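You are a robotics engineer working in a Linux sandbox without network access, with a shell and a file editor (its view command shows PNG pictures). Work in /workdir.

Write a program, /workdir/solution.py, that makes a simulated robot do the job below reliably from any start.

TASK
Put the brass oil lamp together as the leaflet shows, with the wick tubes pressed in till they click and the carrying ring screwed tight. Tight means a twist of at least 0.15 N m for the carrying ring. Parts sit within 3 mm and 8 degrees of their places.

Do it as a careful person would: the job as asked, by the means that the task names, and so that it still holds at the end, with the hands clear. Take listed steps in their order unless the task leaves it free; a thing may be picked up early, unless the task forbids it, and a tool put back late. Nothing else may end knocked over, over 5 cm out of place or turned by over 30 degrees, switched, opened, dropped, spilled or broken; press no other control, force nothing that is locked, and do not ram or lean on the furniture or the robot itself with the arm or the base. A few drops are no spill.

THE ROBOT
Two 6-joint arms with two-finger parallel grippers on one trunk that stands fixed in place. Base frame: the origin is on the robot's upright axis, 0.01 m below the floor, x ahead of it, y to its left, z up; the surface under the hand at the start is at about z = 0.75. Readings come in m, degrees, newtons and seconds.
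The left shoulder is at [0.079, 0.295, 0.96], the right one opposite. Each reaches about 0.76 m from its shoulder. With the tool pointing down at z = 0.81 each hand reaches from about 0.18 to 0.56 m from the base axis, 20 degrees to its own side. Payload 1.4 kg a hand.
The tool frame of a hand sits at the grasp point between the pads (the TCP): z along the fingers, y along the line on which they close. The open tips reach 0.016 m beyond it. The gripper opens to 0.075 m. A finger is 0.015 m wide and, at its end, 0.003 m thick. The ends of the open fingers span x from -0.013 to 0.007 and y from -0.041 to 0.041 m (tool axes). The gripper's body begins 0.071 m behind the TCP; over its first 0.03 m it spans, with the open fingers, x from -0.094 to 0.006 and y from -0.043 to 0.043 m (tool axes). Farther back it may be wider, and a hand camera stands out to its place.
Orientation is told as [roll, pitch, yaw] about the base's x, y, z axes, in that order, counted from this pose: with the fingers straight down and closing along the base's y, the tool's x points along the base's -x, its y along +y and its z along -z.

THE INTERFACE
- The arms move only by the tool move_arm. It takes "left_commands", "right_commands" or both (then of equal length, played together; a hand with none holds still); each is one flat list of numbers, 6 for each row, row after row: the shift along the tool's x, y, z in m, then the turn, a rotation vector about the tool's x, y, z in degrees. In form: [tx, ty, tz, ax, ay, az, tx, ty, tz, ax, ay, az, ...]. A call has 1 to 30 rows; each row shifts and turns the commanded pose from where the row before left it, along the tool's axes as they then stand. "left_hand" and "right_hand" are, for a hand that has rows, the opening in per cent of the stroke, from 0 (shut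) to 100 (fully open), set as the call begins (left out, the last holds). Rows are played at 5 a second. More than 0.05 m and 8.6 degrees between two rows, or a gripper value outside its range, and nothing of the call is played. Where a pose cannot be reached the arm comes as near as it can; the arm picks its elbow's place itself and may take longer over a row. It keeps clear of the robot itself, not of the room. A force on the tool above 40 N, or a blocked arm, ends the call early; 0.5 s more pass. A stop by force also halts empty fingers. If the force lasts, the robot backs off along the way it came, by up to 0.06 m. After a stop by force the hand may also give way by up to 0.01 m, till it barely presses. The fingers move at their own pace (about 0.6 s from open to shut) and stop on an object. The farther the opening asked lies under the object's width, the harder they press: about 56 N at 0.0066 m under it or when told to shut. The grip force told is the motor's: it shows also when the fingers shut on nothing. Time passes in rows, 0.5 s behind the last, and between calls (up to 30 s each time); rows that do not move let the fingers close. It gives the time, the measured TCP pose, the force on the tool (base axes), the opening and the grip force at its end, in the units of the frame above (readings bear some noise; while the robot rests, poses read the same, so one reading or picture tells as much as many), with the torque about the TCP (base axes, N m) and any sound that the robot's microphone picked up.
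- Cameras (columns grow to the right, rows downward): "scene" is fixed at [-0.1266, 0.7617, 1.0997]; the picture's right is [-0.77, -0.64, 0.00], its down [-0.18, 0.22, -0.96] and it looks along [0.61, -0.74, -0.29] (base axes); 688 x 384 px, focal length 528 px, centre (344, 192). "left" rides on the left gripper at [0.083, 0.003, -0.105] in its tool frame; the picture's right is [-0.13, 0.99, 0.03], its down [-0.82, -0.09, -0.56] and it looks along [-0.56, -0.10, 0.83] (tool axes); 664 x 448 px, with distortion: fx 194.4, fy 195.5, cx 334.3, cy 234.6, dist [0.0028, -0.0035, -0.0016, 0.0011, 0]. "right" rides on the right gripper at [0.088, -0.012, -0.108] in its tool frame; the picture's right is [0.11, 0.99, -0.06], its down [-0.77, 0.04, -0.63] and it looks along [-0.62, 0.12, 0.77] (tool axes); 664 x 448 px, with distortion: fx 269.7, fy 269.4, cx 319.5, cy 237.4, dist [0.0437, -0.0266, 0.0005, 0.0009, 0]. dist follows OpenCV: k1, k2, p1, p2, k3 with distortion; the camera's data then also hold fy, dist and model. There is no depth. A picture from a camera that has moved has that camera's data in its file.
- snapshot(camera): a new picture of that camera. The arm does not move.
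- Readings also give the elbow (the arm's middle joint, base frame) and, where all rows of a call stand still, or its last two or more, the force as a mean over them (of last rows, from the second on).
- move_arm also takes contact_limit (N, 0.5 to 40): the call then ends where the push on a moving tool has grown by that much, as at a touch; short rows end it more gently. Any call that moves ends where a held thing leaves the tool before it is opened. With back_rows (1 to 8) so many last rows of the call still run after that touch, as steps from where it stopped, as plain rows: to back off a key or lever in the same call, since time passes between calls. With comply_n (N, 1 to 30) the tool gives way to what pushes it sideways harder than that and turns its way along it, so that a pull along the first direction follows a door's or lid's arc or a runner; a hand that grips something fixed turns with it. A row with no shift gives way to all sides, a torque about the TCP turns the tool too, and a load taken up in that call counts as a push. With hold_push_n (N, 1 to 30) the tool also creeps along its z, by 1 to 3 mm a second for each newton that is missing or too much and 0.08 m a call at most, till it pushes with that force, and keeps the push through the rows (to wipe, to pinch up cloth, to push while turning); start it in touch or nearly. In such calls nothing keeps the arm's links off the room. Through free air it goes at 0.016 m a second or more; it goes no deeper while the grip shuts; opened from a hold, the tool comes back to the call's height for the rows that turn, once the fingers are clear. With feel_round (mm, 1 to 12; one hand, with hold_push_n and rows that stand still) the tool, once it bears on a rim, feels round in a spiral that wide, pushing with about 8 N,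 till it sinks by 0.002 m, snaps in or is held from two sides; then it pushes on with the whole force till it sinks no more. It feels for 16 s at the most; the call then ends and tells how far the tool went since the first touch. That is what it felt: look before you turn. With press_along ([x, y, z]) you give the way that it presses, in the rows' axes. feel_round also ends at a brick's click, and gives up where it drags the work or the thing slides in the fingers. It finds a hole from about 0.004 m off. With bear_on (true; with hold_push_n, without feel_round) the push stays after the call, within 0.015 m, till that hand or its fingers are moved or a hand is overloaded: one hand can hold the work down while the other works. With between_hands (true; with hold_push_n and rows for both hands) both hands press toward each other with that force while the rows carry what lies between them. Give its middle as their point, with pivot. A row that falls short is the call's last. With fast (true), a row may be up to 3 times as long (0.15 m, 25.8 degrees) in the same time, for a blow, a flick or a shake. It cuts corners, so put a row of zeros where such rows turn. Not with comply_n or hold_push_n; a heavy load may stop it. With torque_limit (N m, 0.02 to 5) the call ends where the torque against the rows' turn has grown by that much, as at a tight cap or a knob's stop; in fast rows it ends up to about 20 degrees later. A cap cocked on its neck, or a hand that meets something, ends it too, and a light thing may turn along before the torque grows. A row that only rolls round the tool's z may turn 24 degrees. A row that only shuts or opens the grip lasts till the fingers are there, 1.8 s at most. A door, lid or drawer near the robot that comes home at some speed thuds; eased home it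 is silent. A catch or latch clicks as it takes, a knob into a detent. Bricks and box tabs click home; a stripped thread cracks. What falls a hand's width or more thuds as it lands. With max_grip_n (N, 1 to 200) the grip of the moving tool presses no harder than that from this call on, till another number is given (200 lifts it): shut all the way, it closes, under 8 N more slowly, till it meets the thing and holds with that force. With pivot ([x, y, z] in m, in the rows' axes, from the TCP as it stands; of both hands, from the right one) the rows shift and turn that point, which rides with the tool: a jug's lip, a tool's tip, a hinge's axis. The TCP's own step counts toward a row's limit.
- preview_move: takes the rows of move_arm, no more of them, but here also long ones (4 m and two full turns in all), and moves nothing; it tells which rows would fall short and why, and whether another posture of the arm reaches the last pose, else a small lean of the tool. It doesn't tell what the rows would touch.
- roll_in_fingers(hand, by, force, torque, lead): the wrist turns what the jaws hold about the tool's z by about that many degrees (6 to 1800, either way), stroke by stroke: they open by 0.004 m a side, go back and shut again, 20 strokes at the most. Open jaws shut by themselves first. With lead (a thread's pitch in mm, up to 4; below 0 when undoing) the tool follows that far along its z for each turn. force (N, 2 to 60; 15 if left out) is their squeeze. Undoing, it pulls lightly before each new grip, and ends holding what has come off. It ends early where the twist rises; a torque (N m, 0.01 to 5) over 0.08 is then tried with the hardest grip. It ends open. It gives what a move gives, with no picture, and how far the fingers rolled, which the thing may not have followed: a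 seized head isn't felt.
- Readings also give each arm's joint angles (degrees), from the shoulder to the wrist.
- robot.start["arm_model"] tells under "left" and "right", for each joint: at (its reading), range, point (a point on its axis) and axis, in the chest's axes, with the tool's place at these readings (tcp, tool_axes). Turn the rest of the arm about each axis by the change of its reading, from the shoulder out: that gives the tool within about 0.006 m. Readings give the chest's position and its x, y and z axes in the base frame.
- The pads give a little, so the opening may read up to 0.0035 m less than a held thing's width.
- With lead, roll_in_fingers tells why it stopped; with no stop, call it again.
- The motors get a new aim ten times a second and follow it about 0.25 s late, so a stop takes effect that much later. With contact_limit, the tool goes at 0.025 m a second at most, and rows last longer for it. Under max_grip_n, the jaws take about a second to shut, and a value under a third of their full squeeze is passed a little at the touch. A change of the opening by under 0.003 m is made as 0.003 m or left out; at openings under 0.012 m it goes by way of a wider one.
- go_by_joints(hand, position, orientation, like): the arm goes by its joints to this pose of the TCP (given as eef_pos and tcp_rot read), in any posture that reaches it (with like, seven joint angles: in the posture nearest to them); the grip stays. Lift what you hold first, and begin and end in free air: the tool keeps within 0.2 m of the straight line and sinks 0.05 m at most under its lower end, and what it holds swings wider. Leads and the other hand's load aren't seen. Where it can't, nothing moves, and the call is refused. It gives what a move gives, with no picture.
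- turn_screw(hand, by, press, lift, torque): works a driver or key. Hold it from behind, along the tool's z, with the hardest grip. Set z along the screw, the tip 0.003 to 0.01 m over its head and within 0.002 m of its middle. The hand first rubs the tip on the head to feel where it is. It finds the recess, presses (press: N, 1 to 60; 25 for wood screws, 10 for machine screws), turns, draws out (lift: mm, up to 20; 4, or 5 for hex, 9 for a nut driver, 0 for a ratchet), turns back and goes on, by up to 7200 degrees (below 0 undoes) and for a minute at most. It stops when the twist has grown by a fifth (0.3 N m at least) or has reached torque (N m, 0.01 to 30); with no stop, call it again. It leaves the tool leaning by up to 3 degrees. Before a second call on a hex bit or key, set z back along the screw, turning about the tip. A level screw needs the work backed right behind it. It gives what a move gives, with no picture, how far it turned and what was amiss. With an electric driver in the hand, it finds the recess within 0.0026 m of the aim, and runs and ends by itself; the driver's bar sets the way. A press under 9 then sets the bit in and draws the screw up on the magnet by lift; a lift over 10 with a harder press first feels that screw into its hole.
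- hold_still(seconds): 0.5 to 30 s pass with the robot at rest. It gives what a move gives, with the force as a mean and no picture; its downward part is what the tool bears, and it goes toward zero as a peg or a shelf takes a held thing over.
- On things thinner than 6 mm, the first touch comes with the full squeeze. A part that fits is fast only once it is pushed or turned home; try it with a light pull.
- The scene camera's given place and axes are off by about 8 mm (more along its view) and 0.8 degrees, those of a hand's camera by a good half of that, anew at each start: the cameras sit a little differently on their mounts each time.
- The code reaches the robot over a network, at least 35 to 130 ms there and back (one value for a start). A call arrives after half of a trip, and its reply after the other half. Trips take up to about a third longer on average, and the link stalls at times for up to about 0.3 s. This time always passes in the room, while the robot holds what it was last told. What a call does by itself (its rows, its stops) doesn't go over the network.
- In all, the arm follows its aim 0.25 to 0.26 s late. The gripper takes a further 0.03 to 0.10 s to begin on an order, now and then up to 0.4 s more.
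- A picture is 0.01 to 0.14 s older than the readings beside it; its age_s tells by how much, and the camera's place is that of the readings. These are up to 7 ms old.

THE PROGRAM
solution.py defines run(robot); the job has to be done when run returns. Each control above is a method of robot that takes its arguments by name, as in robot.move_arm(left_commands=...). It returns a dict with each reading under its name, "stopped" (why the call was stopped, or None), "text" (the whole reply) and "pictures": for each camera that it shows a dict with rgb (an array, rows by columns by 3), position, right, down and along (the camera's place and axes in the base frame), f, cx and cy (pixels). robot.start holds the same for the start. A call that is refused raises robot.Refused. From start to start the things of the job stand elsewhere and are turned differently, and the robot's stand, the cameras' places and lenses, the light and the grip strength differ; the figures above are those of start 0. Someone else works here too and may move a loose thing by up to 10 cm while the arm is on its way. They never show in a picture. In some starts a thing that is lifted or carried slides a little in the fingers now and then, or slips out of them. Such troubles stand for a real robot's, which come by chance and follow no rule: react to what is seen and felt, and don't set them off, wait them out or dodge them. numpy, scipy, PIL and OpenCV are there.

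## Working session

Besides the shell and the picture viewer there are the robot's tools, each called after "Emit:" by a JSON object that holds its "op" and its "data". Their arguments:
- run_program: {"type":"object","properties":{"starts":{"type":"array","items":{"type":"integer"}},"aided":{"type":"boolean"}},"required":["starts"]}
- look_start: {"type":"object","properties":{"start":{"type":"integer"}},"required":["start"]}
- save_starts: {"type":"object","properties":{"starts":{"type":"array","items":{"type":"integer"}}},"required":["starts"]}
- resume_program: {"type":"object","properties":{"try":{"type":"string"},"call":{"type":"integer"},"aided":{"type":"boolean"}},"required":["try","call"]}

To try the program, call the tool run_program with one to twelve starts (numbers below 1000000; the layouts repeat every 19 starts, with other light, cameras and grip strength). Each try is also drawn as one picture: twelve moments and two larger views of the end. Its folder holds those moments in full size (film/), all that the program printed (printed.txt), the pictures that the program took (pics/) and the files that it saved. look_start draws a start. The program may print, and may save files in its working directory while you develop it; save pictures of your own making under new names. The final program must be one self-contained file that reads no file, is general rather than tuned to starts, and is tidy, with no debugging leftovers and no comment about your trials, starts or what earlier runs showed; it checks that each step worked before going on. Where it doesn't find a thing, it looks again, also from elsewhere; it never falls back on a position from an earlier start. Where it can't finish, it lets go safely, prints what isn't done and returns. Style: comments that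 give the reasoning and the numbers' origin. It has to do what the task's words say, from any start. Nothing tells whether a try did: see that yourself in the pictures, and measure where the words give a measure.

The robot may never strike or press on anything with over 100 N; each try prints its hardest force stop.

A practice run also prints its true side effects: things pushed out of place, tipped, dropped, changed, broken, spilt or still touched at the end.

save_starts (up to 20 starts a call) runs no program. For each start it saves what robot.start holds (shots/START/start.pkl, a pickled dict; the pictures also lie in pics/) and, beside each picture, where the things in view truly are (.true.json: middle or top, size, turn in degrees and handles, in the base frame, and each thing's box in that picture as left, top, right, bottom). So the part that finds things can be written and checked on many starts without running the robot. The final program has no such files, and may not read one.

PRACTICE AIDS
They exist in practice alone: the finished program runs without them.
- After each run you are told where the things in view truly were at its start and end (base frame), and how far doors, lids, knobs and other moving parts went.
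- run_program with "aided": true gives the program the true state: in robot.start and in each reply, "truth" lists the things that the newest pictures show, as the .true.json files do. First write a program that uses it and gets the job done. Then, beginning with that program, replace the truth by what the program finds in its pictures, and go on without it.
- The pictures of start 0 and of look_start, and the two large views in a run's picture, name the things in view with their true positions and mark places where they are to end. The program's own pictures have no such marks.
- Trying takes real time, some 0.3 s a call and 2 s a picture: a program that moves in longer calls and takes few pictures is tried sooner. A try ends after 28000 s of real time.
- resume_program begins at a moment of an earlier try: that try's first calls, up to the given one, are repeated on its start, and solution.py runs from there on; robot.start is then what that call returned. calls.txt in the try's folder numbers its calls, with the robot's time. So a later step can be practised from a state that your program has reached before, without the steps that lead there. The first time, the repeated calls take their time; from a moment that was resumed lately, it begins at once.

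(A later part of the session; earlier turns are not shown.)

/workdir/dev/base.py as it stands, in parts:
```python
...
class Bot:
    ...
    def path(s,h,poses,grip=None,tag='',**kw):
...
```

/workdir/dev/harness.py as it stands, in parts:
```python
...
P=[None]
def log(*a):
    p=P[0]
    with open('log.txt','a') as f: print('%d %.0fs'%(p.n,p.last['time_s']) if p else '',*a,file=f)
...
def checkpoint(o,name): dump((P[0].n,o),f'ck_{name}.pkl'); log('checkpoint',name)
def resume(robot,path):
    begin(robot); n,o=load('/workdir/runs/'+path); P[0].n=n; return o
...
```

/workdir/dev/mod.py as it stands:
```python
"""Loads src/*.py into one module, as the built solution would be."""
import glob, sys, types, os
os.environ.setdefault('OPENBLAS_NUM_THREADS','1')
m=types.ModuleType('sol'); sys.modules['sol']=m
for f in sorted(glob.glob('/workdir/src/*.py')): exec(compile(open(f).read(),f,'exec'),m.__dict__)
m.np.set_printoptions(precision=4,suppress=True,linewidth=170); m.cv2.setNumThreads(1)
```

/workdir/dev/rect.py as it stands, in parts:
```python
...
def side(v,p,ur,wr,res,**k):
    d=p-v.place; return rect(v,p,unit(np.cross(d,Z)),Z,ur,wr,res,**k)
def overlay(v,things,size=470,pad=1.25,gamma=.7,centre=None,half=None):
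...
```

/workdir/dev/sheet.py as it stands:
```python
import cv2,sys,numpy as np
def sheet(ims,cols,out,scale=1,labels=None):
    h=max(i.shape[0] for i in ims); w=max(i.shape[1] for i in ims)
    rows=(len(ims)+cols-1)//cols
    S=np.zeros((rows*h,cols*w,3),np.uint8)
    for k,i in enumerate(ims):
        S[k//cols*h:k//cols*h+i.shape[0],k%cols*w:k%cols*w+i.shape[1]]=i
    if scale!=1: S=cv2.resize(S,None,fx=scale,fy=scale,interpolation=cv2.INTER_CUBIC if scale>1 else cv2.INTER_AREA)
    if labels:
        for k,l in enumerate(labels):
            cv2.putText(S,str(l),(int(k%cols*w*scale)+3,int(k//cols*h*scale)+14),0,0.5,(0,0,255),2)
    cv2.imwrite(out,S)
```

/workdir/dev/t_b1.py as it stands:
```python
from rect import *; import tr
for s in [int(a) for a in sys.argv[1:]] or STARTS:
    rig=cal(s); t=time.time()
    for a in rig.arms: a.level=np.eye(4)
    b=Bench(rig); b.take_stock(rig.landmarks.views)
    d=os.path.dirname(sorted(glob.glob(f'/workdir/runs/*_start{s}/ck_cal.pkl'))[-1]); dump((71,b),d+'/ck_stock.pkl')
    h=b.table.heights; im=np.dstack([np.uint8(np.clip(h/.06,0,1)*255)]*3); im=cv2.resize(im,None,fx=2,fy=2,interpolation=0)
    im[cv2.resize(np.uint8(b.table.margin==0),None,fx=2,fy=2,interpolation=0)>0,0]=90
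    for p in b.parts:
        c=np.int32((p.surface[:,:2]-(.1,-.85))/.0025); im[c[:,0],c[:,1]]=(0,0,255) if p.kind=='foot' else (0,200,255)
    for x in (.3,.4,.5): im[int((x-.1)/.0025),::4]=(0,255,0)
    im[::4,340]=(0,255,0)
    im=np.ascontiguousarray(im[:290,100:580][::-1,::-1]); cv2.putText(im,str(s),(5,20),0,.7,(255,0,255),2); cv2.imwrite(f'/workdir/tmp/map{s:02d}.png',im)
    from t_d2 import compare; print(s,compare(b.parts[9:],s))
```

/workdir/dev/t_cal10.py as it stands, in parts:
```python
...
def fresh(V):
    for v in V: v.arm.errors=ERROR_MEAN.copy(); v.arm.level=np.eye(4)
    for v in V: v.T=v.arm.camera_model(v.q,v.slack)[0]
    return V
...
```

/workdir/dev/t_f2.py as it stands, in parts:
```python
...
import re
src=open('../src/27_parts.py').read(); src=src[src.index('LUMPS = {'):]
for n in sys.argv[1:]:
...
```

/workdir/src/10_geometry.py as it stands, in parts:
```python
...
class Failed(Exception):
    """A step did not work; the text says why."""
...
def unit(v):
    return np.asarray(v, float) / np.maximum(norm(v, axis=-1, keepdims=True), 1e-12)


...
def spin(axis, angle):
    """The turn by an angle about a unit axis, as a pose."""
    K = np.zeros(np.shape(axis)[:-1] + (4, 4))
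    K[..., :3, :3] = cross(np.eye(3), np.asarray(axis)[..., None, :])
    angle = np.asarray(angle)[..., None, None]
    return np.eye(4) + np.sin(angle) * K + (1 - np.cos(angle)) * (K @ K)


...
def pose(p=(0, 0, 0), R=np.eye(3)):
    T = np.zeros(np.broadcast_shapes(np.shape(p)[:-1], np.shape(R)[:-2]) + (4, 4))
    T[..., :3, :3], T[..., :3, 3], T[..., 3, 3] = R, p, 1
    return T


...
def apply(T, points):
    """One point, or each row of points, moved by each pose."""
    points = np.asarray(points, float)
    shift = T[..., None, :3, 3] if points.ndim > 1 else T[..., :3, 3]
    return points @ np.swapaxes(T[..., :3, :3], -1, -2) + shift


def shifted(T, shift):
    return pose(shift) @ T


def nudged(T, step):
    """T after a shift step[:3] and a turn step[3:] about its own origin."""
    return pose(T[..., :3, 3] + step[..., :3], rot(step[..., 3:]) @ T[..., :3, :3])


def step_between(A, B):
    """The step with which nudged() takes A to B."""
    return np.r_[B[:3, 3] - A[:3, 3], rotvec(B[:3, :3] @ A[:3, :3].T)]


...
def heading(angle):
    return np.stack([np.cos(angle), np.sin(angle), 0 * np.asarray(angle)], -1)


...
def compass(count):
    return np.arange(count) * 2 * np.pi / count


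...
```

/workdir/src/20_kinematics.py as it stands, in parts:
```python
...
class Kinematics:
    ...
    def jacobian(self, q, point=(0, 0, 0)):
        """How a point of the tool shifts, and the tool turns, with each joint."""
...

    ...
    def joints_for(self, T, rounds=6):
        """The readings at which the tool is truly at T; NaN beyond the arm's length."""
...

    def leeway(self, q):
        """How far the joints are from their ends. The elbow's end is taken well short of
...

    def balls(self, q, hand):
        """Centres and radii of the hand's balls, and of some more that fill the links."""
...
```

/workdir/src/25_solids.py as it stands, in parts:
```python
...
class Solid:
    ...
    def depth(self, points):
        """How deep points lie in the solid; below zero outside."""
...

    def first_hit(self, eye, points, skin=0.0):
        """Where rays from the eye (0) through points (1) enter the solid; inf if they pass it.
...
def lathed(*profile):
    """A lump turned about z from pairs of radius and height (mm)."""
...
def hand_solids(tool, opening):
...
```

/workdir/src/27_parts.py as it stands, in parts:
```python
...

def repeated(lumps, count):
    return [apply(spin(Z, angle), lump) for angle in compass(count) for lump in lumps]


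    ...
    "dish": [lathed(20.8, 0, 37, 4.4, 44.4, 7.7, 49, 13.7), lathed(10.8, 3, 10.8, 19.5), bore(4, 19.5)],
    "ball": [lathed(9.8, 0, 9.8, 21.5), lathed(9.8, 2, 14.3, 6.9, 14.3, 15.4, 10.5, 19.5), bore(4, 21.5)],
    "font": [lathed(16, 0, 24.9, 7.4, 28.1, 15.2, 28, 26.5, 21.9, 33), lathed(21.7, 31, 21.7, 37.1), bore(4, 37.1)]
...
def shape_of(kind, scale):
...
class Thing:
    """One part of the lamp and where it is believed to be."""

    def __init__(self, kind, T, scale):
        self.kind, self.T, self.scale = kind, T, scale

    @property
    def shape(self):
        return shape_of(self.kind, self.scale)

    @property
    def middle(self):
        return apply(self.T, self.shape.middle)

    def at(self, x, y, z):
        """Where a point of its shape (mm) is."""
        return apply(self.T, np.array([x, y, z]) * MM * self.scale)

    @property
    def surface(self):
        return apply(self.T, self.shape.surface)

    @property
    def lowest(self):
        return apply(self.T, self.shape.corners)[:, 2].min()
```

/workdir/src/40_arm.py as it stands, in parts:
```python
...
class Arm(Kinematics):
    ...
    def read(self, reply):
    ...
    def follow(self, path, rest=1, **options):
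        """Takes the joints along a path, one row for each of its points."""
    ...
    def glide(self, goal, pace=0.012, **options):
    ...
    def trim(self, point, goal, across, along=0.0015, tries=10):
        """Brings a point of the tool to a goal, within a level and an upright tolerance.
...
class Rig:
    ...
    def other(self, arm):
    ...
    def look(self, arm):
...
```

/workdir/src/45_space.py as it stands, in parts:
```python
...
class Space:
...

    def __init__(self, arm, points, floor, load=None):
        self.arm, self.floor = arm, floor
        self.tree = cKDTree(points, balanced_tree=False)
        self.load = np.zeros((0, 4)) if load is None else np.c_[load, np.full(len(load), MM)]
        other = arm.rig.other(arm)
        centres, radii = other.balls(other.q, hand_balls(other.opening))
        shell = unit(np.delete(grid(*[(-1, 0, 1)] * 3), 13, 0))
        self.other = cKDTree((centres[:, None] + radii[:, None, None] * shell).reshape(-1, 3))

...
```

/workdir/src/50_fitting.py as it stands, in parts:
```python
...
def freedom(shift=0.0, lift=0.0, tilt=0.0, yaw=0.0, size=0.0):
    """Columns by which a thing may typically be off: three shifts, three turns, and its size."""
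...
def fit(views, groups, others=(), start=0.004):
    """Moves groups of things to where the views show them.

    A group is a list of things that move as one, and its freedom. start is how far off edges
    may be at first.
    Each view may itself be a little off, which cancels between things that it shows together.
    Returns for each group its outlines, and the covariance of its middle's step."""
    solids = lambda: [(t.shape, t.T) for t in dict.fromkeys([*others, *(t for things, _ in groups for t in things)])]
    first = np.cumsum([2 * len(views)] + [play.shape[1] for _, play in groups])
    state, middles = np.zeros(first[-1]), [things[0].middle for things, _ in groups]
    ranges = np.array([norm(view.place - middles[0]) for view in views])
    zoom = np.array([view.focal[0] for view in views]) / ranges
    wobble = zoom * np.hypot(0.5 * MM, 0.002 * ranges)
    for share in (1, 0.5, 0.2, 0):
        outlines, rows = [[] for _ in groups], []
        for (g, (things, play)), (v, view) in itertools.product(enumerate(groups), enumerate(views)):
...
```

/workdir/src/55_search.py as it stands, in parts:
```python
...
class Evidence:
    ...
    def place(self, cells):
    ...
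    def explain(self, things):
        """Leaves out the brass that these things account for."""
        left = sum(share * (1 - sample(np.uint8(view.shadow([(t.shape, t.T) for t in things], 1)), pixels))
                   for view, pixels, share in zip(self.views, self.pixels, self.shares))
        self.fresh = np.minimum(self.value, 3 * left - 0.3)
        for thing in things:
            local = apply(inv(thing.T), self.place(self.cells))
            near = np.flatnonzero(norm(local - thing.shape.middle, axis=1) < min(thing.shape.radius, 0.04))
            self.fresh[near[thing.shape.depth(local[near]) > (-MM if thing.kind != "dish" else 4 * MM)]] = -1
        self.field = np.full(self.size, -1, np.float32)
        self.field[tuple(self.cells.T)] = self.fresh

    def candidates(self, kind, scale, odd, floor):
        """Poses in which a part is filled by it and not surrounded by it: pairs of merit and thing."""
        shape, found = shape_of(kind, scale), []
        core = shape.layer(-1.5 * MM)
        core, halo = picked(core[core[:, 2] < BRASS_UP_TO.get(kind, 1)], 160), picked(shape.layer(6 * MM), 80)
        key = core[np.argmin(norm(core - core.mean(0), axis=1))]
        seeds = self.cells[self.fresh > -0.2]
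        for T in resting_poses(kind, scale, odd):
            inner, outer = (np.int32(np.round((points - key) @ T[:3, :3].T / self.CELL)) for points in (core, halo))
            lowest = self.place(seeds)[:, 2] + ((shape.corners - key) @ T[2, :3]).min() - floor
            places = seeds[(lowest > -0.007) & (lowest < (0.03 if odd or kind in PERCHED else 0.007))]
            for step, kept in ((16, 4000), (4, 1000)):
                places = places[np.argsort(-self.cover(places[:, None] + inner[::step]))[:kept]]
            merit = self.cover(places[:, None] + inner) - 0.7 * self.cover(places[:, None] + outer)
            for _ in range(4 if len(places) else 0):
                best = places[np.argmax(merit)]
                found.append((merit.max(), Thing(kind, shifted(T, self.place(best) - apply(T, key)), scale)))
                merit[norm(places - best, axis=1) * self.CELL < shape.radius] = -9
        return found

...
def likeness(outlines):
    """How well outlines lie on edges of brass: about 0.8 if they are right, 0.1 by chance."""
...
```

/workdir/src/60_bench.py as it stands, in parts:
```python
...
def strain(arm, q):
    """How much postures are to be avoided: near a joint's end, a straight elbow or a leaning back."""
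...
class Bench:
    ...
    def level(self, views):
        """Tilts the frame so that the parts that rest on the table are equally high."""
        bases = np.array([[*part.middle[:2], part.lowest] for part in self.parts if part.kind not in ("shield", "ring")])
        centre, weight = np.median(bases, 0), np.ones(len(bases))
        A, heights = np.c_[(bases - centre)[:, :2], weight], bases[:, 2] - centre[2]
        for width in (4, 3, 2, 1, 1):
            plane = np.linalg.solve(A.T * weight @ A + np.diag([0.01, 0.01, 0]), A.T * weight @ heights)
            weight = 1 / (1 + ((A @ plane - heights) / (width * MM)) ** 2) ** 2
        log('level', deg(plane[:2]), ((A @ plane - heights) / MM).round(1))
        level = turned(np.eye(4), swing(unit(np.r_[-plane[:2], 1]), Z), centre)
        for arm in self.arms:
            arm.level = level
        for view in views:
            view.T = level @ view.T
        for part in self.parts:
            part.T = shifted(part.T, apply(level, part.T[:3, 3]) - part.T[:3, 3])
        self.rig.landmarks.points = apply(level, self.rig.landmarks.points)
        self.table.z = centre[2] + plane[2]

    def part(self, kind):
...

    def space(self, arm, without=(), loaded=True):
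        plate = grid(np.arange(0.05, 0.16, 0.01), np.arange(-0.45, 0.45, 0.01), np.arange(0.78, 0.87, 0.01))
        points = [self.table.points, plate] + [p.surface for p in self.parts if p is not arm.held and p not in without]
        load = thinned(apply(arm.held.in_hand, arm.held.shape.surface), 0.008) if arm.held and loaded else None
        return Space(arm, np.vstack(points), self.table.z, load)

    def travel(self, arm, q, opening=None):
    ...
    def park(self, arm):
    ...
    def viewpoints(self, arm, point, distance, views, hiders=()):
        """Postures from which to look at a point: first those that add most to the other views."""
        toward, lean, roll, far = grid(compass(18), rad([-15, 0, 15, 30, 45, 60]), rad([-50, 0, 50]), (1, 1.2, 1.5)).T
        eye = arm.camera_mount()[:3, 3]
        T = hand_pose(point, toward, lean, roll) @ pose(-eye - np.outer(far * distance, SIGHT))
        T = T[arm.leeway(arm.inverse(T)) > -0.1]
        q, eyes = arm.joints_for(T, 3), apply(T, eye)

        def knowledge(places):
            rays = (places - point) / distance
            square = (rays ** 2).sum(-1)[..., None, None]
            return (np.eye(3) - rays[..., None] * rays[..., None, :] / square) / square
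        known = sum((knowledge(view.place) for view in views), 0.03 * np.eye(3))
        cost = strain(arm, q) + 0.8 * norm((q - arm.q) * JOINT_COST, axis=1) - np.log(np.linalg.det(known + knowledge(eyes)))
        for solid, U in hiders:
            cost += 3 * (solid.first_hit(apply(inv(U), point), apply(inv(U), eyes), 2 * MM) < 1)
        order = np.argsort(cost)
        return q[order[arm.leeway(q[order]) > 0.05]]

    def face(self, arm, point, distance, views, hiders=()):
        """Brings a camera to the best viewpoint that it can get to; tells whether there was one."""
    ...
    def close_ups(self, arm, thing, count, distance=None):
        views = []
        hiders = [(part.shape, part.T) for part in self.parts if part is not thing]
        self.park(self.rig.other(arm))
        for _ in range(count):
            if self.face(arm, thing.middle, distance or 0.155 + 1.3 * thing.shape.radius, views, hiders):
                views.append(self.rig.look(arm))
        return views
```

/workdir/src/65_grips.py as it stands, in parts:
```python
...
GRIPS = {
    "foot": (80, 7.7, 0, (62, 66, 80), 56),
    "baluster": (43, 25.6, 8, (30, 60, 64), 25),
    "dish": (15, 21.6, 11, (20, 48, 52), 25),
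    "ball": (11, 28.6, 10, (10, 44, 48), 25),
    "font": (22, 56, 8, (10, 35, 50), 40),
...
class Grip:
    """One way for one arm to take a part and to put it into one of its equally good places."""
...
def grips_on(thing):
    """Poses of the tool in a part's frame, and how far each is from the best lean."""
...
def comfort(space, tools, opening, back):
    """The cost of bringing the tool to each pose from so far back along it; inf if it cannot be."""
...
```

View /workdir/tmp/s.png

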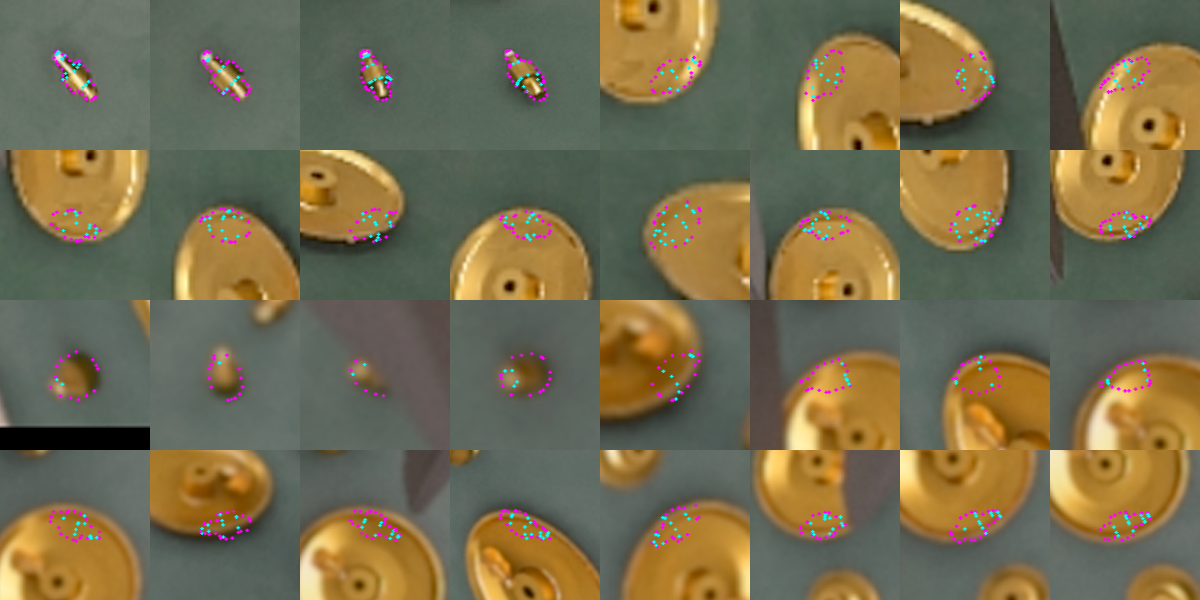

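```bash
cd /workdir && python - <<'E'
p='src/27_parts.py'; s=open(p).read()
s=s.replace('''    "ball": [''','''    "hollow dish": [lathed(20.8, 0, 24, 3), lathed(10.8, 3, 10.8, 19.5)]
    + repeated([sector(20.8, 0, 20.8, 3, 41, 6, 39, 8), sector(41, 6, 39, 8, 46, 13.7, 49, 13.7)], 16),
    "ball": [''',1)
s=s.replace('''def repeated(''','''def sector(*profile):
    """A sixteenth of a ring whose section is given by pairs of radius and height."""
    return MM * np.array([r * heading(side * np.pi / 16) + z * Z for r, z in np.reshape(profile, (-1, 2)) for side in (-1, 1)])


def repeated(''',1)
s=s.replace('''    @property
    def middle(self):''','''    @property
    def body(self):
        """The shape as it hides and hinders; for its outline the dish counts as filled."""
        return shape_of("hollow dish" if self.kind == "dish" else self.kind, self.scale)

    @property
    def middle(self):''')
s=s.replace("apply(self.T, self.shape.surface)","apply(self.T, self.body.surface)")
open(p,'w').write(s)
p='src/50_fitting.py'; s=open(p).read()
s=s.replace("solids = lambda: [(t.shape, t.T)","solids = lambda: [(t.body, t.T)")
open(p,'w').write(s)
p='src/60_bench.py'; s=open(p).read()
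s=s.replace("hiders = [(part.shape, part.T)","hiders = [(part.body, part.T)")
open(p,'w').write(s)
p='src/55_search.py'; s=open(p).read()
s=s.replace('''        for thing in things:
            local = apply(inv(thing.T), self.place(self.cells))
            near = np.flatnonzero(norm(local - thing.shape.middle, axis=1) < min(thing.shape.radius, 0.04))
            self.fresh[near[thing.shape.depth(local[near]) > (-MM if thing.kind != "dish" else 4 * MM)]] = -1
''','')
s=s.replace("3 * left - 0.3","4 * left - 0.8").replace("- 0.7 * self.cover","- 0.5 * self.cover")
open(p,'w').write(s)
E
cd dev; rm -f log.txt ../tmp/*.png; 
(python t_b1.py 0 14 2 10 11 & python t_b1.py 3 5 15 16 17 18; wait);  python -c "
from sheet import *; import glob
sheet([cv2.imread(f) for f in sorted(glob.glob('../tmp/map*.png'))],3,'../tmp/s.png',.8)"
```

```text
0 ball 0.32; cap 0.50; cap 0.61; cap 0.45 WRONG wick tube; tube/ 0.47; tube/ 0.46 ?; cap 0.37; tube/ 0.36
14 ball 0.40; cap 0.51; cap 0.50; tube/ 0.39 ?; cap 0.42; tube/ 0.39 WRONG snuffer cap; tube/ 0.39; tube/ 0.37; cap/ 0.34 WRONG wick tube
2 ball 0.26 WRONG wick tube; cap 0.55; cap 0.55; cap 0.56; cap 0.51; tube/ 0.39; tube/ 0.36 ?; tube/ 0.34
10 ball 0.26; tube/ 0.45; cap 0.51; cap 0.50; cap 0.55; cap 0.35 WRONG wick tube; tube/ 0.45 ?; tube/ 0.29 ?; tube/ 0.26 ?
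11 ball 0.28; cap 0.38 ?; cap 0.35; cap 0.35; cap 0.32 ?; tube/ 0.22; tube/ 0.21
3 ball 0.45; cap 0.38; cap 0.45; tube/ 0.47; cap/ 0.34 ?; tube/ 0.34; cap/ 0.29 WRONG wick tube; tube/ 0.35 ?; tube/ 0.24 ?
5 ball 0.57; tube/ 0.45; tube/ 0.44 ?; tube/ 0.41; cap 0.67; cap 0.56; cap 0.57; cap 0.61; tube/ 0.31
15 ball 0.44; cap 0.44; cap 0.53; cap 0.49; tube/ 0.39; cap 0.43; tube/ 0.38; tube/ 0.36 ?; tube/ 0.50 ?
16 ball 0.30; cap 0.57; cap/ 0.47; cap 0.53; cap 0.43; tube/ 0.36; tube/ 0.34; tube/ 0.46 ?
17 ball 0.64; cap 0.62; cap 0.76; cap 0.59; cap 0.62; tube/ 0.48; tube/ 0.57 ?; tube/ 0.39 ?; tube/ 0.38
18 ball 0.35; cap 0.50; tube/ 0.45 ?; cap 0.58; tube/ 0.43; cap 0.46; cap/ 0.49 ?; tube/ 0.38; tube/ 0.38 ?
```

View /workdir/tmp/s.png

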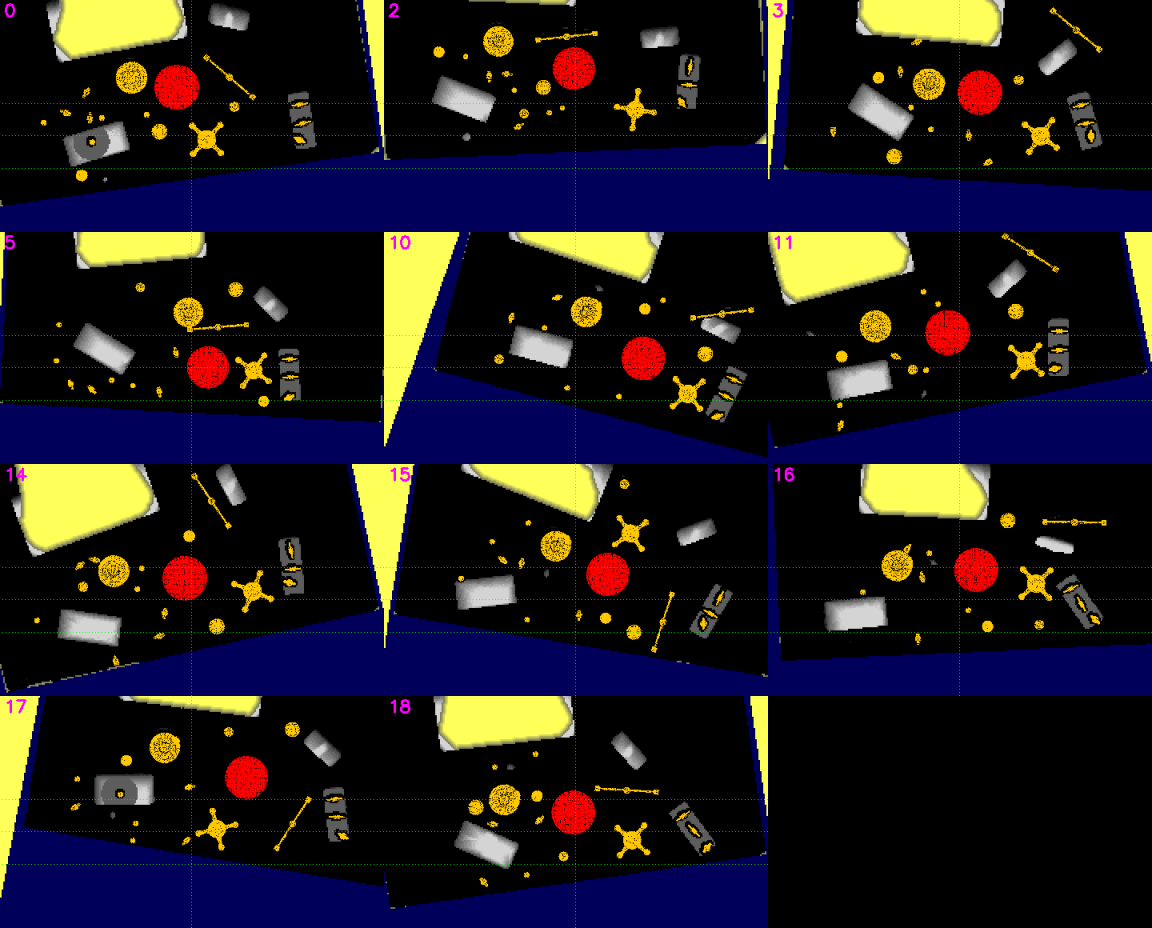

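```bash
cd /workdir && cat > src/70_job.py <<'E'
# --------------------------------------------------------------------- job

STACK = {"foot": 27.2, "baluster": 45, "dish": 19.5, "ball": 21.5, "font": 37.1, "lid": 21.5, "arm": 42.1}


class Job(Bench):

    def plan(self, thing, goals, hover, rod_top=-np.inf):
        """The best grip with which to bring a part to one of the goals by way of a height above it."""
        tools, off = grips_on(thing)
        best = Grip(None, None, None, None, np.inf)
        opening = min(STROKE, GRIPS[thing.kind][1] * MM + 0.016)
        for arm in self.arms:
            space, there = self.space(arm, alone=True), self.space(arm, [thing], alone=True)
            costs = comfort(space, thing.T @ tools, opening, 0.05) + (off / 0.35) ** 2
            ranked = np.argsort(costs)[:np.isfinite(costs).sum()]
            for k in ranked[np.sort(np.unique(off[ranked].round(3), return_index=True)[1])] if thing.kind not in FOLD else ranked[:30]:
                drop = max(0, rod_top - goals[0][2, 3] - headroom(inv(tools[k])))
                cost = costs[k] + (drop / 0.02) ** 2
                if cost < best.cost:
                    above = arm.joints_for(shifted(goals, Z * hover) @ tools[k], 3)
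                    cost = cost + comfort(there, shifted(goals, Z * drop) @ tools[k], opening - 0.006, 0.04)
                    cost += np.where(arm.leeway(above) > 0.06, strain(arm, above), np.inf)
                    if cost.min() < best.cost:
                        best = Grip(arm, inv(tools[k]), opening, np.argmin(cost), cost.min())
        log('plan', thing.kind, best.arm and best.arm.name, round(best.cost, 2), best.arm and deg(np.arccos(-best.in_hand[2, 2])).round())
        return best if best.arm else None

    def reach(self, arm, tool, opening=None):
        self.travel(arm, arm.joints_for(tool), opening)

    def take(self, thing, grip, views):
        arm, (height, width, _, _, squeeze) = grip.arm, GRIPS[thing.kind]
        self.park(self.rig.other(arm))
        self.reach(arm, thing.T @ inv(grip.in_hand) @ pose(-0.04 * Z), grip.opening)
        view = self.rig.look(arm)
        before = thing.middle
        outlines = fit(views + [view], [([thing], freedom(0.002, 0.002, 0.003, 0.05 * (thing.kind in FOLD)))], self.parts)[0][0]
        log('take', thing.kind, 'moved', ((thing.middle - before) / MM).round(1), [round(likeness([o]), 2) for o in outlines])
        self.shown = views + [view]
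        tool = thing.T @ inv(grip.in_hand)
        arm.glide(tool)
        arm.trim((0, 0, 0.01), apply(tool, (0, 0, 0.01)), 0.8 * MM, 0.8 * MM, 5)
        arm.follow([arm.q], 3, opening=0, max_grip_n=squeeze)
        log('  closed', arm.opening, (step_between(tool, arm.tool) / MM).round(1))
        spot = apply(grip.in_hand, Z * height * MM * thing.scale)
        off = step_between(pose(spot), inv(arm.tool) @ thing.T @ inv(grip.in_hand) @ pose(spot)) * (1, 0, 1, 0, 1, 0)
        thing.in_hand, arm.held = nudged(pose(spot), off) @ pose(-spot) @ grip.in_hand, thing

    def release(self, arm, back=0.04):
        thing, arm.held = arm.held, None
        arm.follow([arm.q], 1, opening=arm.opening + 0.012)
        arm.glide(arm.tool @ pose(-back * Z), rest=0)
E
python - <<'E'
p='src/65_grips.py'; s=open(p).read()
s+='''

def headroom(in_hand):
    """How far the rod can come through a held part before it nears the palm."""
    return PALM.first_hit(in_hand[:3, 3], apply(in_hand, [Z]), 0.007)[0]
'''
open(p,'w').write(s)
p='src/60_bench.py'; s=open(p).read()
s=s.replace("def space(self, arm, without=(), loaded=True):","def space(self, arm, without=(), loaded=True, alone=False):").replace("self.table.z, load)","self.table.z, load, PARK if alone else self.rig.other(arm).q)")
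open(p,'w').write(s)
p='src/45_space.py'; s=open(p).read()
s=s.replace("points, floor, load=None):","points, floor, load, other_posture):").replace("other.balls(other.q,","other.balls(other_posture,")
open(p,'w').write(s)
E
cat >> dev/harness.py <<'E'
def job(robot,path):
    j=resume(robot,path); j.__class__=Job; return j
E
cat > solution.py <<'E'
import sys; sys.path.insert(0,'/workdir/dev')
from rect import *
def run(robot):
    j=job(robot,'013_start14/ck_stock.pkl'); L,R=j.arms
    foot=j.part('foot')
    V=j.close_ups(R,foot,3); before=foot.T.copy()
    o=fit(V,[([foot],freedom(.002,.002,.005,0,.02))],j.parts)[0][0]
    log('foot',foot.scale,step_between(before,foot.T)/MM,[round(likeness([x]),2) for x in o],foot.T[:3,2:].T)
    goals=pose((.40,-.03,foot.T[2,3]))@spin(Z,compass(24))
    g=j.plan(foot,goals,.03); j.take(foot,g,V); a=g.arm
    sheet([overlay(v,[foot],350) for v in j.shown],4,'foot.png')
    T=shifted(a.tool,Z*.02); a.glide(T,.005); log('lifted',step_between(T,a.tool)/MM,deg(a.q-a.joints_for(T)),a.force)
    T=shifted(goals[g.turn]@inv(foot.in_hand),Z*.02); a.glide(T); log('moved',step_between(T,a.tool)/MM,deg(a.q-a.joints_for(T)),a.force)
    T=shifted(T,-Z*.021); a.glide(T,.005); log('down',step_between(T,a.tool)/MM,a.force)
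    j.release(a,.05)
    V=j.close_ups(R,foot,3); before=foot.T.copy()
    o=fit(V,[([foot],freedom(.002,.002,.02,0,.01))],j.parts)[0][0]
    log('foot',foot.scale,step_between(before,foot.T)/MM,[round(likeness([x]),2) for x in o],foot.T[:3,2:].T)
    checkpoint(j,'foot')
E
```

```text
(no output)
```

Emit:
{"op": "resume_program", "data": {"try": "013_start14", "call": 71}}

```text
start 14: the program crashed; ended at 119 s after 0 calls; force stops 0; side effects: none; picture: runs/019_start14/film.png
truly, at the start (base frame, m): lamp foot middle [0.466, 0.017, 0.84], turned -89.0 degrees; brass baluster middle [0.597, 0.005, 0.76], turned -157.0 degrees; drip dish middle [0.487, 0.241, 0.748], turned -67.0 degrees; ribbed ball middle [0.437, 0.335, 0.749], turned -149.0 degrees; four-spout oil font middle [0.427, -0.194, 0.756], turned 113.0 degrees; font lid middle [0.317, -0.083, 0.749], turned -123.0 degrees; snuffer cap middle [0.33, 0.478, 0.751], turned -128.0 degrees; snuffer cap middle [0.496, 0.152, 0.751], turned -135.0 degrees; snuffer cap middle [0.522, 0.303, 0.745], turned -9.0 degrees; snuffer cap middle [0.431, 0.165, 0.751], turned 158.0 degrees; shade arm middle [0.709, -0.063, 0.759], turned -145.0 degrees; brass shield middle [0.497, -0.319, 0.78], turned -173.0 degrees; brass shield middle [0.556, -0.313, 0.78], turned -77.0 degrees; wick tube middle [0.502, 0.346, 0.746], turned 131.0 degrees; wick tube middle [0.205, 0.234, 0.746], turned 176.0 degrees; wick tube middle [0.354, 0.08, 0.746], turned 175.0 degrees
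truly, at the end (base frame, m): lamp foot middle [0.466, 0.017, 0.84], turned -89.0 degrees; brass baluster middle [0.597, 0.005, 0.76], turned -157.0 degrees; drip dish middle [0.487, 0.241, 0.748], turned -67.0 degrees; ribbed ball middle [0.437, 0.335, 0.749], turned -149.0 degrees; four-spout oil font middle [0.427, -0.194, 0.756], turned 113.0 degrees; font lid middle [0.317, -0.083, 0.749], turned -123.0 degrees; snuffer cap middle [0.33, 0.478, 0.751], turned -128.0 degrees; snuffer cap middle [0.496, 0.152, 0.751], turned -135.0 degrees; snuffer cap middle [0.522, 0.303, 0.745], turned -9.0 degrees; snuffer cap middle [0.431, 0.165, 0.751], turned 158.0 degrees; shade arm middle [0.709, -0.063, 0.759], turned -145.0 degrees; brass shield middle [0.497, -0.319, 0.78], turned -173.0 degrees; brass shield middle [0.556, -0.313, 0.78], turned -77.0 degrees; wick tube middle [0.502, 0.346, 0.746], turned 131.0 degrees; wick tube middle [0.205, 0.234, 0.746], turned 176.0 degrees; wick tube middle [0.285, 0.096, 0.746], turned 110.0 degrees
Traceback (most recent call last):
  File "solution.py", line 6, in run
    V=j.close_ups(R,foot,3); before=foot.T.copy()
  File "/workdir/src/60_bench.py", line 103, in close_ups
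    if self.face(arm, thing.middle, distance or 0.155 + 1.3 * thing.shape.radius, views, hiders):
       ~~~~~~~~~^^^^^^^^^^^^^^^^^^^^^^^^^^^^^^^^^^^^^^^^^^^^^^^^^^^^^^^^^^^^^^^^^^^^^^^^^^^^^^^^
  File "/workdir/src/60_bench.py", line 94, in face
    if any(space.travel(q, STROKE) for q in free[:3]):
       ~~~^^^^^^^^^^^^^^^^^^^^^^^^^^^^^^^^^^^^^^^^^^^
  File "/workdir/src/60_bench.py", line 94, in <genexpr>
    if any(space.travel(q, STROKE) for q in free[:3]):
           ~~~~~~~~~~~~^^^^^^^^^^^
  File "/workdir/src/45_space.py", line 72, in travel
    self.arm.anchor()
    ~~~~~~~~~~~~~~~^^
  File "/workdir/src/40_arm.py", line 50, in anchor
    self.rig.call("go_by_joints", hand=self.name, position=aim[:3, 3].tolist(), orientation=angles.tolist())
    ~~~~~~~~~~~~~^^^^^^^^^^^^^^^^^^^^^^^^^^^^^^^^^^^^^^^^^^^^^^^^^^^^^^^^^^^^^^^^^^^^^^^^^^^^^^^^^^^^^^^^^^^
  File "/workdir/src/40_arm.py", line 155, in call
    reply = getattr(self.robot, control)(**arguments)
            ~~~~~~~^^^^^^^^^^^^^^^^^^^^^
AttributeError: 'NoneType' object has no attribute 'go_by_joints'
```

```bash
cd /workdir && sed -i 's/j=resume(robot,path); j.__class__=Job; return j/j=resume(robot,path); j.__class__=Job; j.rig.robot=P[0]; J[0]=j; return j/' dev/harness.py && cat >> dev/harness.py <<'E'
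J=[None]
def guarded(f):
    def run(robot):
        try: f(robot)
        except Exception as e:
            log('CRASH',repr(e),[f'{os.path.basename(x.filename)}:{x.lineno}' for x in traceback.extract_tb(e.__traceback__)])
            if J[0]: checkpoint(J[0],'crash')
    return run
E
sed -i 's/^def run/@guarded\ndef run/' solution.py; cat > lg <<'E'
#!/bin/bash
d=$(ls -d /workdir/runs/*/ | tail -1); n=$(basename $d | cut -c1-3)
for x in /workdir/runs/${n}_*; do echo "== $x"; tail -n ${1:-60} $x/log.txt | cut -c1-${2:-260}; done
E
chmod +x lg
```

```text
(no output)
```

Emit:
{"op": "resume_program", "data": {"try": "013_start14", "call": 71}}

```text
start 14: the program ran to its end; ended at 179 s after 35 calls; force stops 0; side effects: none; picture: runs/020_start14/film.png
truly, at the start (base frame, m): lamp foot middle [0.466, 0.017, 0.84], turned -89.0 degrees; brass baluster middle [0.597, 0.005, 0.76], turned -157.0 degrees; drip dish middle [0.487, 0.241, 0.748], turned -67.0 degrees; ribbed ball middle [0.437, 0.335, 0.749], turned -149.0 degrees; four-spout oil font middle [0.427, -0.194, 0.756], turned 113.0 degrees; font lid middle [0.317, -0.083, 0.749], turned -123.0 degrees; snuffer cap middle [0.33, 0.478, 0.751], turned -128.0 degrees; snuffer cap middle [0.496, 0.152, 0.751], turned -135.0 degrees; snuffer cap middle [0.522, 0.303, 0.745], turned -9.0 degrees; snuffer cap middle [0.431, 0.165, 0.751], turned 158.0 degrees; shade arm middle [0.709, -0.063, 0.759], turned -145.0 degrees; brass shield middle [0.497, -0.319, 0.78], turned -173.0 degrees; brass shield middle [0.556, -0.313, 0.78], turned -77.0 degrees; wick tube middle [0.502, 0.346, 0.746], turned 131.0 degrees; wick tube middle [0.205, 0.234, 0.746], turned 176.0 degrees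; wick tube middle [0.354, 0.08, 0.746], turned 175.0 degrees
truly, at the end (base frame, m): lamp foot middle [0.407, -0.022, 0.84], turned -88.0 degrees; brass baluster middle [0.597, 0.005, 0.76], turned -157.0 degrees; drip dish middle [0.487, 0.241, 0.748], turned -67.0 degrees; ribbed ball middle [0.437, 0.335, 0.749], turned -149.0 degrees; four-spout oil font middle [0.427, -0.194, 0.756], turned 113.0 degrees; font lid middle [0.317, -0.083, 0.749], turned -123.0 degrees; snuffer cap middle [0.33, 0.478, 0.751], turned -128.0 degrees; snuffer cap middle [0.496, 0.152, 0.751], turned -135.0 degrees; snuffer cap middle [0.522, 0.303, 0.745], turned -9.0 degrees; snuffer cap middle [0.431, 0.165, 0.751], turned 158.0 degrees; shade arm middle [0.709, -0.063, 0.759], turned -145.0 degrees; brass shield middle [0.497, -0.319, 0.78], turned -173.0 degrees; brass shield middle [0.556, -0.313, 0.78], turned -77.0 degrees; wick tube middle [0.502, 0.346, 0.746], turned 131.0 degrees; wick tube middle [0.205, 0.234, 0.746], turned 176.0 degrees; wick tube middle [0.354, 0.08, 0.746], turned 175.0 degrees
```

```bash
/workdir/lg
```

```text
== /workdir/runs/020_start14
80 132s foot 0.995 [-0.0735  0.2247  0.0242 -6.1708 -1.7613  0.0013] [np.float64(0.4), np.float64(0.43), np.float64(0.45)] [[-0.0048 -0.0015  1.    ]
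 [ 0.4682  0.0225  0.7392]]
80 132s plan foot left 0.0 67.0
85 143s take foot moved [-0.3 -0.3 -0.6] [np.float64(0.42), np.float64(0.43), np.float64(0.44), np.float64(0.2)]
90 151s   closed 0.0073 [-0.9 -1.2  0.5 -4.1 -3.3  9.2]
91 153s lifted [ -6.6623   4.3401 -19.1239  27.5869  50.2513  -0.814 ] [-0.2177  1.4848 -0.0036  1.7827 -0.1967  0.2164] [ 3.  -2.8 -9.6]
92 156s moved [  5.5957  21.0258 -19.1347  53.2333  34.9638  70.5326] [-1.1706  1.2648  0.4189  1.8426  2.7701  0.1981] [ 3.4  1.9 -7.7]
93 158s down [ 7.9601 10.7746  0.9071 14.5608 -6.3411 48.3604] [-3.6  6.3  1.3]
106 179s foot 0.995 [  0.2258   1.417    0.4698 -12.5448   2.1175   0.0034] [np.float64(0.37), np.float64(0.8), np.float64(0.81)] [[-0.0039 -0.0022  1.    ]
 [ 0.4087 -0.0166  0.7396]]
106 179s checkpoint foot
```

View /workdir/runs/020_start14/foot.png

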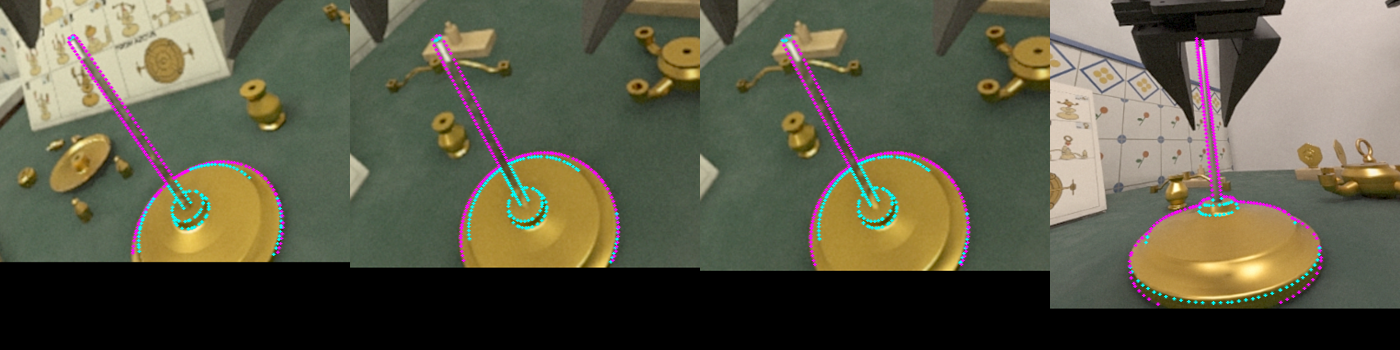

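```bash
cd /workdir
python - <<'E'
p='src/60_bench.py'; s=open(p).read()
s=s.replace('''        for solid, U in hiders:
''','''        for view in views:
            cost += 2 * (unit(eyes - point) @ unit(view.place - point) > 0.9)
        for solid, U in hiders:
''')
open(p,'w').write(s)
p='src/70_job.py'; s=open(p).read()
s+='''
    def examine(self, thing):
        arm = self.arms[int(thing.middle[1] < 0)]
        views = self.close_ups(arm, thing, 2)
        before = thing.middle
        outlines = fit(views, [([thing], freedom(0.003, 0.002, 0.003, 0.05 * (thing.kind in FOLD)))], self.parts)[0][0]
        log('examine', thing.kind, 'moved', ((thing.middle - before) / MM).round(1), np.round([likeness([o]) for o in outlines], 2))
        return views

    def watch(self, arm, point):
        """Brings the other hand's camera to look at a point from the side."""
        own = self.rig.look(arm)
        hiders = hand_solids(arm.tool, arm.opening) + [(CAMERA, arm.tool), (arm.held.body, arm.held.T)]
        if not self.face(self.rig.other(arm), point, 0.19, [own], hiders):
            raise Failed("no place to watch from")

    def measure(self, arm, start):
        """Fits the held part and the lamp in both hands' pictures."""
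        thing = arm.held
        views = [self.rig.look(a) for a in (arm, self.rig.other(arm))]
        before = thing.T, self.lamp[0].T
        found = fit(views, [([thing], freedom(start, start, 15 * start, 15 * start * (thing.kind in FOLD))),
                            (self.lamp, freedom(0.0015, 0.001, 0.003))], self.parts, 1.5 * start)
        thing.in_hand = inv(arm.tool) @ thing.T
        log('measure', (step_between(before[0], thing.T) / MM).round(1), 'lamp', (step_between(before[1], self.lamp[0].T) / MM).round(1),
            np.round([likeness([o]) for o in found[0][0]], 2), (np.sqrt(np.diag(found[0][1])) / MM).round(1))
        show(views, [thing] + self.lamp)

    def thread(self, thing):
        foot = self.lamp[0]
        seat = sum(STACK[part.kind] for part in self.lamp if part.kind in STACK) - 24.3 * (thing.kind == "arm")
        mouth = Z * 24.3 * (thing.kind == "arm") * MM * thing.scale
        turns = pose(Z * seat * MM * foot.scale) @ spin(Z, compass(24))
        rise = (ROD_TOP - seat) * MM * foot.scale - mouth[2]
        views = self.examine(thing)
        grip = self.plan(thing, foot.T @ turns, rise + 0.025, foot.at(0, 0, ROD_TOP)[2])
        arm = grip.arm
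        at = lambda height: foot.T @ turns[grip.turn] @ pose(Z * height)
        self.take(thing, grip, views)
        T = shifted(arm.tool, 0.05 * Z)
        arm.glide(T)
        log('lifted', (step_between(T, arm.tool) / MM).round(1), deg(arm.q - arm.joints_for(T)).round(2))
        self.reach(arm, at(rise + 0.02) @ inv(thing.in_hand))
        self.watch(arm, foot.at(0, 0, ROD_TOP + 10))
        self.measure(arm, 0.002)
        arm.glide(at(rise + 0.004) @ inv(thing.in_hand), 0.005)
        for _ in range(2):
            self.measure(arm, 0.001)
            ok = arm.trim(apply(thing.in_hand, mouth), apply(at(rise + 0.003), mouth), 0.3 * MM)
            log('trimmed', ok, (step_between(at(rise), thing.T) / MM).round(1))
        q = arm.q.copy()
        arm.follow(q + np.outer(np.linspace(0, 0.012, 6)[1:] / -arm.jacobian(q)[2, 1], np.eye(6)[1]))
        log('entered', (step_between(at(rise), thing.T) / MM).round(1), arm.force)
        drop = max(0, (ROD_TOP - seat) * MM * foot.scale - headroom(thing.in_hand))
        for height in np.linspace(rise - 0.009, drop, 2 + int(rise / 0.04))[1:]:
            arm.glide(at(height) @ inv(thing.in_hand), 0.008)
            log('lowered', round(height, 4), (step_between(at(height), thing.T) / MM).round(1), arm.force, arm.opening)
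        self.measure(arm, 0.003)
        self.release(arm)
        thing.T = at(0)
        self.lamp.append(thing)
'''
s=s.replace("[round(likeness([o]), 2) for o in outlines])\n        self.shown = views + [view]","np.round([likeness([o]) for o in outlines], 2))\n        show(views + [view], [thing])")
open(p,'w').write(s)
E
cat >> dev/rect.py <<'E'
def show(views,things,size=300,**k):
    pad=max(1.3,.028/things[0].shape.radius)
    sheet([overlay(v,things,size,pad,**k) for v in views],len(views),'show_%04d_%s.png'%(P[0].n if P[0] else 0,things[0].kind))
sol.show=show
E
cat > sh <<'E'
#!/usr/bin/env python
"""sh [run] [from] [to] [scale]: sheet of show_*.png"""
import sys,glob,cv2,os; sys.path.insert(0,'/workdir/dev'); from sheet import sheet
a=sys.argv[1:]+[None]*4
d=sorted(glob.glob('/workdir/runs/*'+(a[0] or '').strip('.')+'*'))[-1]; ims=[];L=[]
for f in sorted(glob.glob(d+'/show_*.png')):
    n=int(os.path.basename(f)[5:9])
    if int(a[1] or 0)<=n<=int(a[2] or 1e6):
        im=cv2.imread(f); h=len(im)
        for k in range(im.shape[1]//h): ims.append(im[:,k*h:k*h+h]); L.append(n)
k=float(a[3] or 1); sheet(ims,min(len(ims),int(5/k)),'/workdir/tmp/s.png',k,L); print(d,len(ims))
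E
chmod +x sh
cat > solution.py <<'E'
import sys; sys.path.insert(0,'/workdir/dev')
from rect import *
@guarded
def run(robot):
    j=job(robot,'020_start14/ck_foot.pkl'); L,R=j.arms
    j.lamp=[j.part('foot')]
    for k in ('baluster','dish','ball','font'):
        j.thread(j.part(k)); checkpoint(j,k)
E
```

```text
(no output)
```

Emit:
{"op": "resume_program", "data": {"try": "020_start14", "call": 106}}

```text
start 14: the program ran to its end; ended at 261 s after 55 calls; force stops 0; side effects: lamp foot is still touched; picture: runs/021_start14/film.png
truly, at the start (base frame, m): lamp foot middle [0.466, 0.017, 0.84], turned -89.0 degrees; brass baluster middle [0.597, 0.005, 0.76], turned -157.0 degrees; drip dish middle [0.487, 0.241, 0.748], turned -67.0 degrees; ribbed ball middle [0.437, 0.335, 0.749], turned -149.0 degrees; four-spout oil font middle [0.427, -0.194, 0.756], turned 113.0 degrees; font lid middle [0.317, -0.083, 0.749], turned -123.0 degrees; snuffer cap middle [0.33, 0.478, 0.751], turned -128.0 degrees; snuffer cap middle [0.496, 0.152, 0.751], turned -135.0 degrees; snuffer cap middle [0.522, 0.303, 0.745], turned -9.0 degrees; snuffer cap middle [0.431, 0.165, 0.751], turned 158.0 degrees; shade arm middle [0.709, -0.063, 0.759], turned -145.0 degrees; brass shield middle [0.497, -0.319, 0.78], turned -173.0 degrees; brass shield middle [0.556, -0.313, 0.78], turned -77.0 degrees; wick tube middle [0.502, 0.346, 0.746], turned 131.0 degrees; wick tube middle [0.205, 0.234, 0.746], turned 176.0 degrees; wick tube middle [0.354, 0.08, 0.746], turned 175.0 degrees
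truly, at the end (base frame, m): lamp foot middle [0.407, -0.022, 0.84], turned -88.0 degrees; brass baluster middle [0.505, -0.074, 0.753], turned 39.0 degrees; drip dish middle [0.487, 0.241, 0.748], turned -67.0 degrees; ribbed ball middle [0.437, 0.335, 0.749], turned -149.0 degrees; four-spout oil font middle [0.427, -0.194, 0.756], turned 113.0 degrees; font lid middle [0.317, -0.083, 0.749], turned -123.0 degrees; snuffer cap middle [0.33, 0.478, 0.751], turned -128.0 degrees; snuffer cap middle [0.496, 0.152, 0.751], turned -135.0 degrees; snuffer cap middle [0.522, 0.303, 0.745], turned -9.0 degrees; snuffer cap middle [0.431, 0.165, 0.751], turned 158.0 degrees; shade arm middle [0.709, -0.063, 0.759], turned -145.0 degrees; brass shield middle [0.497, -0.319, 0.78], turned -173.0 degrees; brass shield middle [0.556, -0.313, 0.78], turned -77.0 degrees; wick tube middle [0.502, 0.346, 0.746], turned 131.0 degrees; wick tube middle [0.205, 0.234, 0.746], turned 176.0 degrees; wick tube middle [0.354, 0.08, 0.746], turned 175.0 degrees
```

```bash
cd /workdir; ./lg 80; ./sh . 0 999 .7
```

```text
== /workdir/runs/021_start14
114 194s examine baluster moved [-2.9  0.2  1.4] [0.5  0.59]
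114 194s plan baluster left 0.0 60.0
117 199s take baluster moved [ 0.1  0.1 -0.2] [0.5  0.57 0.52]
124 209s   closed 0.0277 [  0.8   0.1   1.3 -12.4 -10.3  -9. ]
125 211s lifted [-5.8  2.7 -9.9 15.3 29.8  0.5] [-0.    0.22  0.46  1.21  0.13  0.13]
132 221s measure [ 0.5 -1.1 -0.6  2.1 -6.2  0. ] lamp [-0.5 -0.3 -0.5 -0.1  0.2 -0. ] [0.75 0.57] [ 0.4  0.4  0.3 10.6  6.9  0.   0. ]
135 223s measure [-0.5 -1.1 -0.  -4.8 -9.8  0. ] lamp [ 0.3  0.1  0.  -0.3  0.4  0. ] [0.75 0.6 ] [0.4 0.4 0.3 8.8 6.4 0.  0. ]
145 236s trimmed False [-2.5  2.3 -0.3  9.   0.2  3.3]
147 236s measure [ 0.9  0.9 -0.4 -0.6 -3.6 -0. ] lamp [-0.2 -0.2  0.  -0.  -0.  -0. ] [0.74 0.59] [0.4 0.4 0.3 8.8 6.4 0.  0. ]
157 250s trimmed False [ -1.7   1.    0.8  -2.3  -2.8 -10.9]
158 251s entered [  0.6  -0.8  -1.9  -1.7  -4.9 -12.1] [-1.9  1.2  1.7]
159 254s lowered 0.1342 [  19.6  -14.7   37.   -82.9 -107.     0.4] [ 2.4 -0.9  4.1] 0.0269
160 257s lowered 0.1006 [  30.6  -25.7   58.1 -136.5 -161.8    0.3] [ 2.8 -1.8  5.2] 0.0252
161 261s     move_arm {'stopped': 'stopped in row 13 (left hand): the held thing left the tool; the commanded pose is now the measured one', 'heard': 'thud', 'stopped in row 13 (left hand)': 'the held thing left the tool; the commanded pose is now the measured
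161 261s CRASH Failed('the left arm was stopped: stopped in row 13 (left hand): the held thing left the tool; the commanded pose is now the measured one') ['harness.py:48', 'solution.py:8', '70_job.py:109', '40_arm.py:107', '40_arm.py:85', '40_arm.py:72']
161 261s checkpoint crash
/workdir/runs/021_start14 9
```

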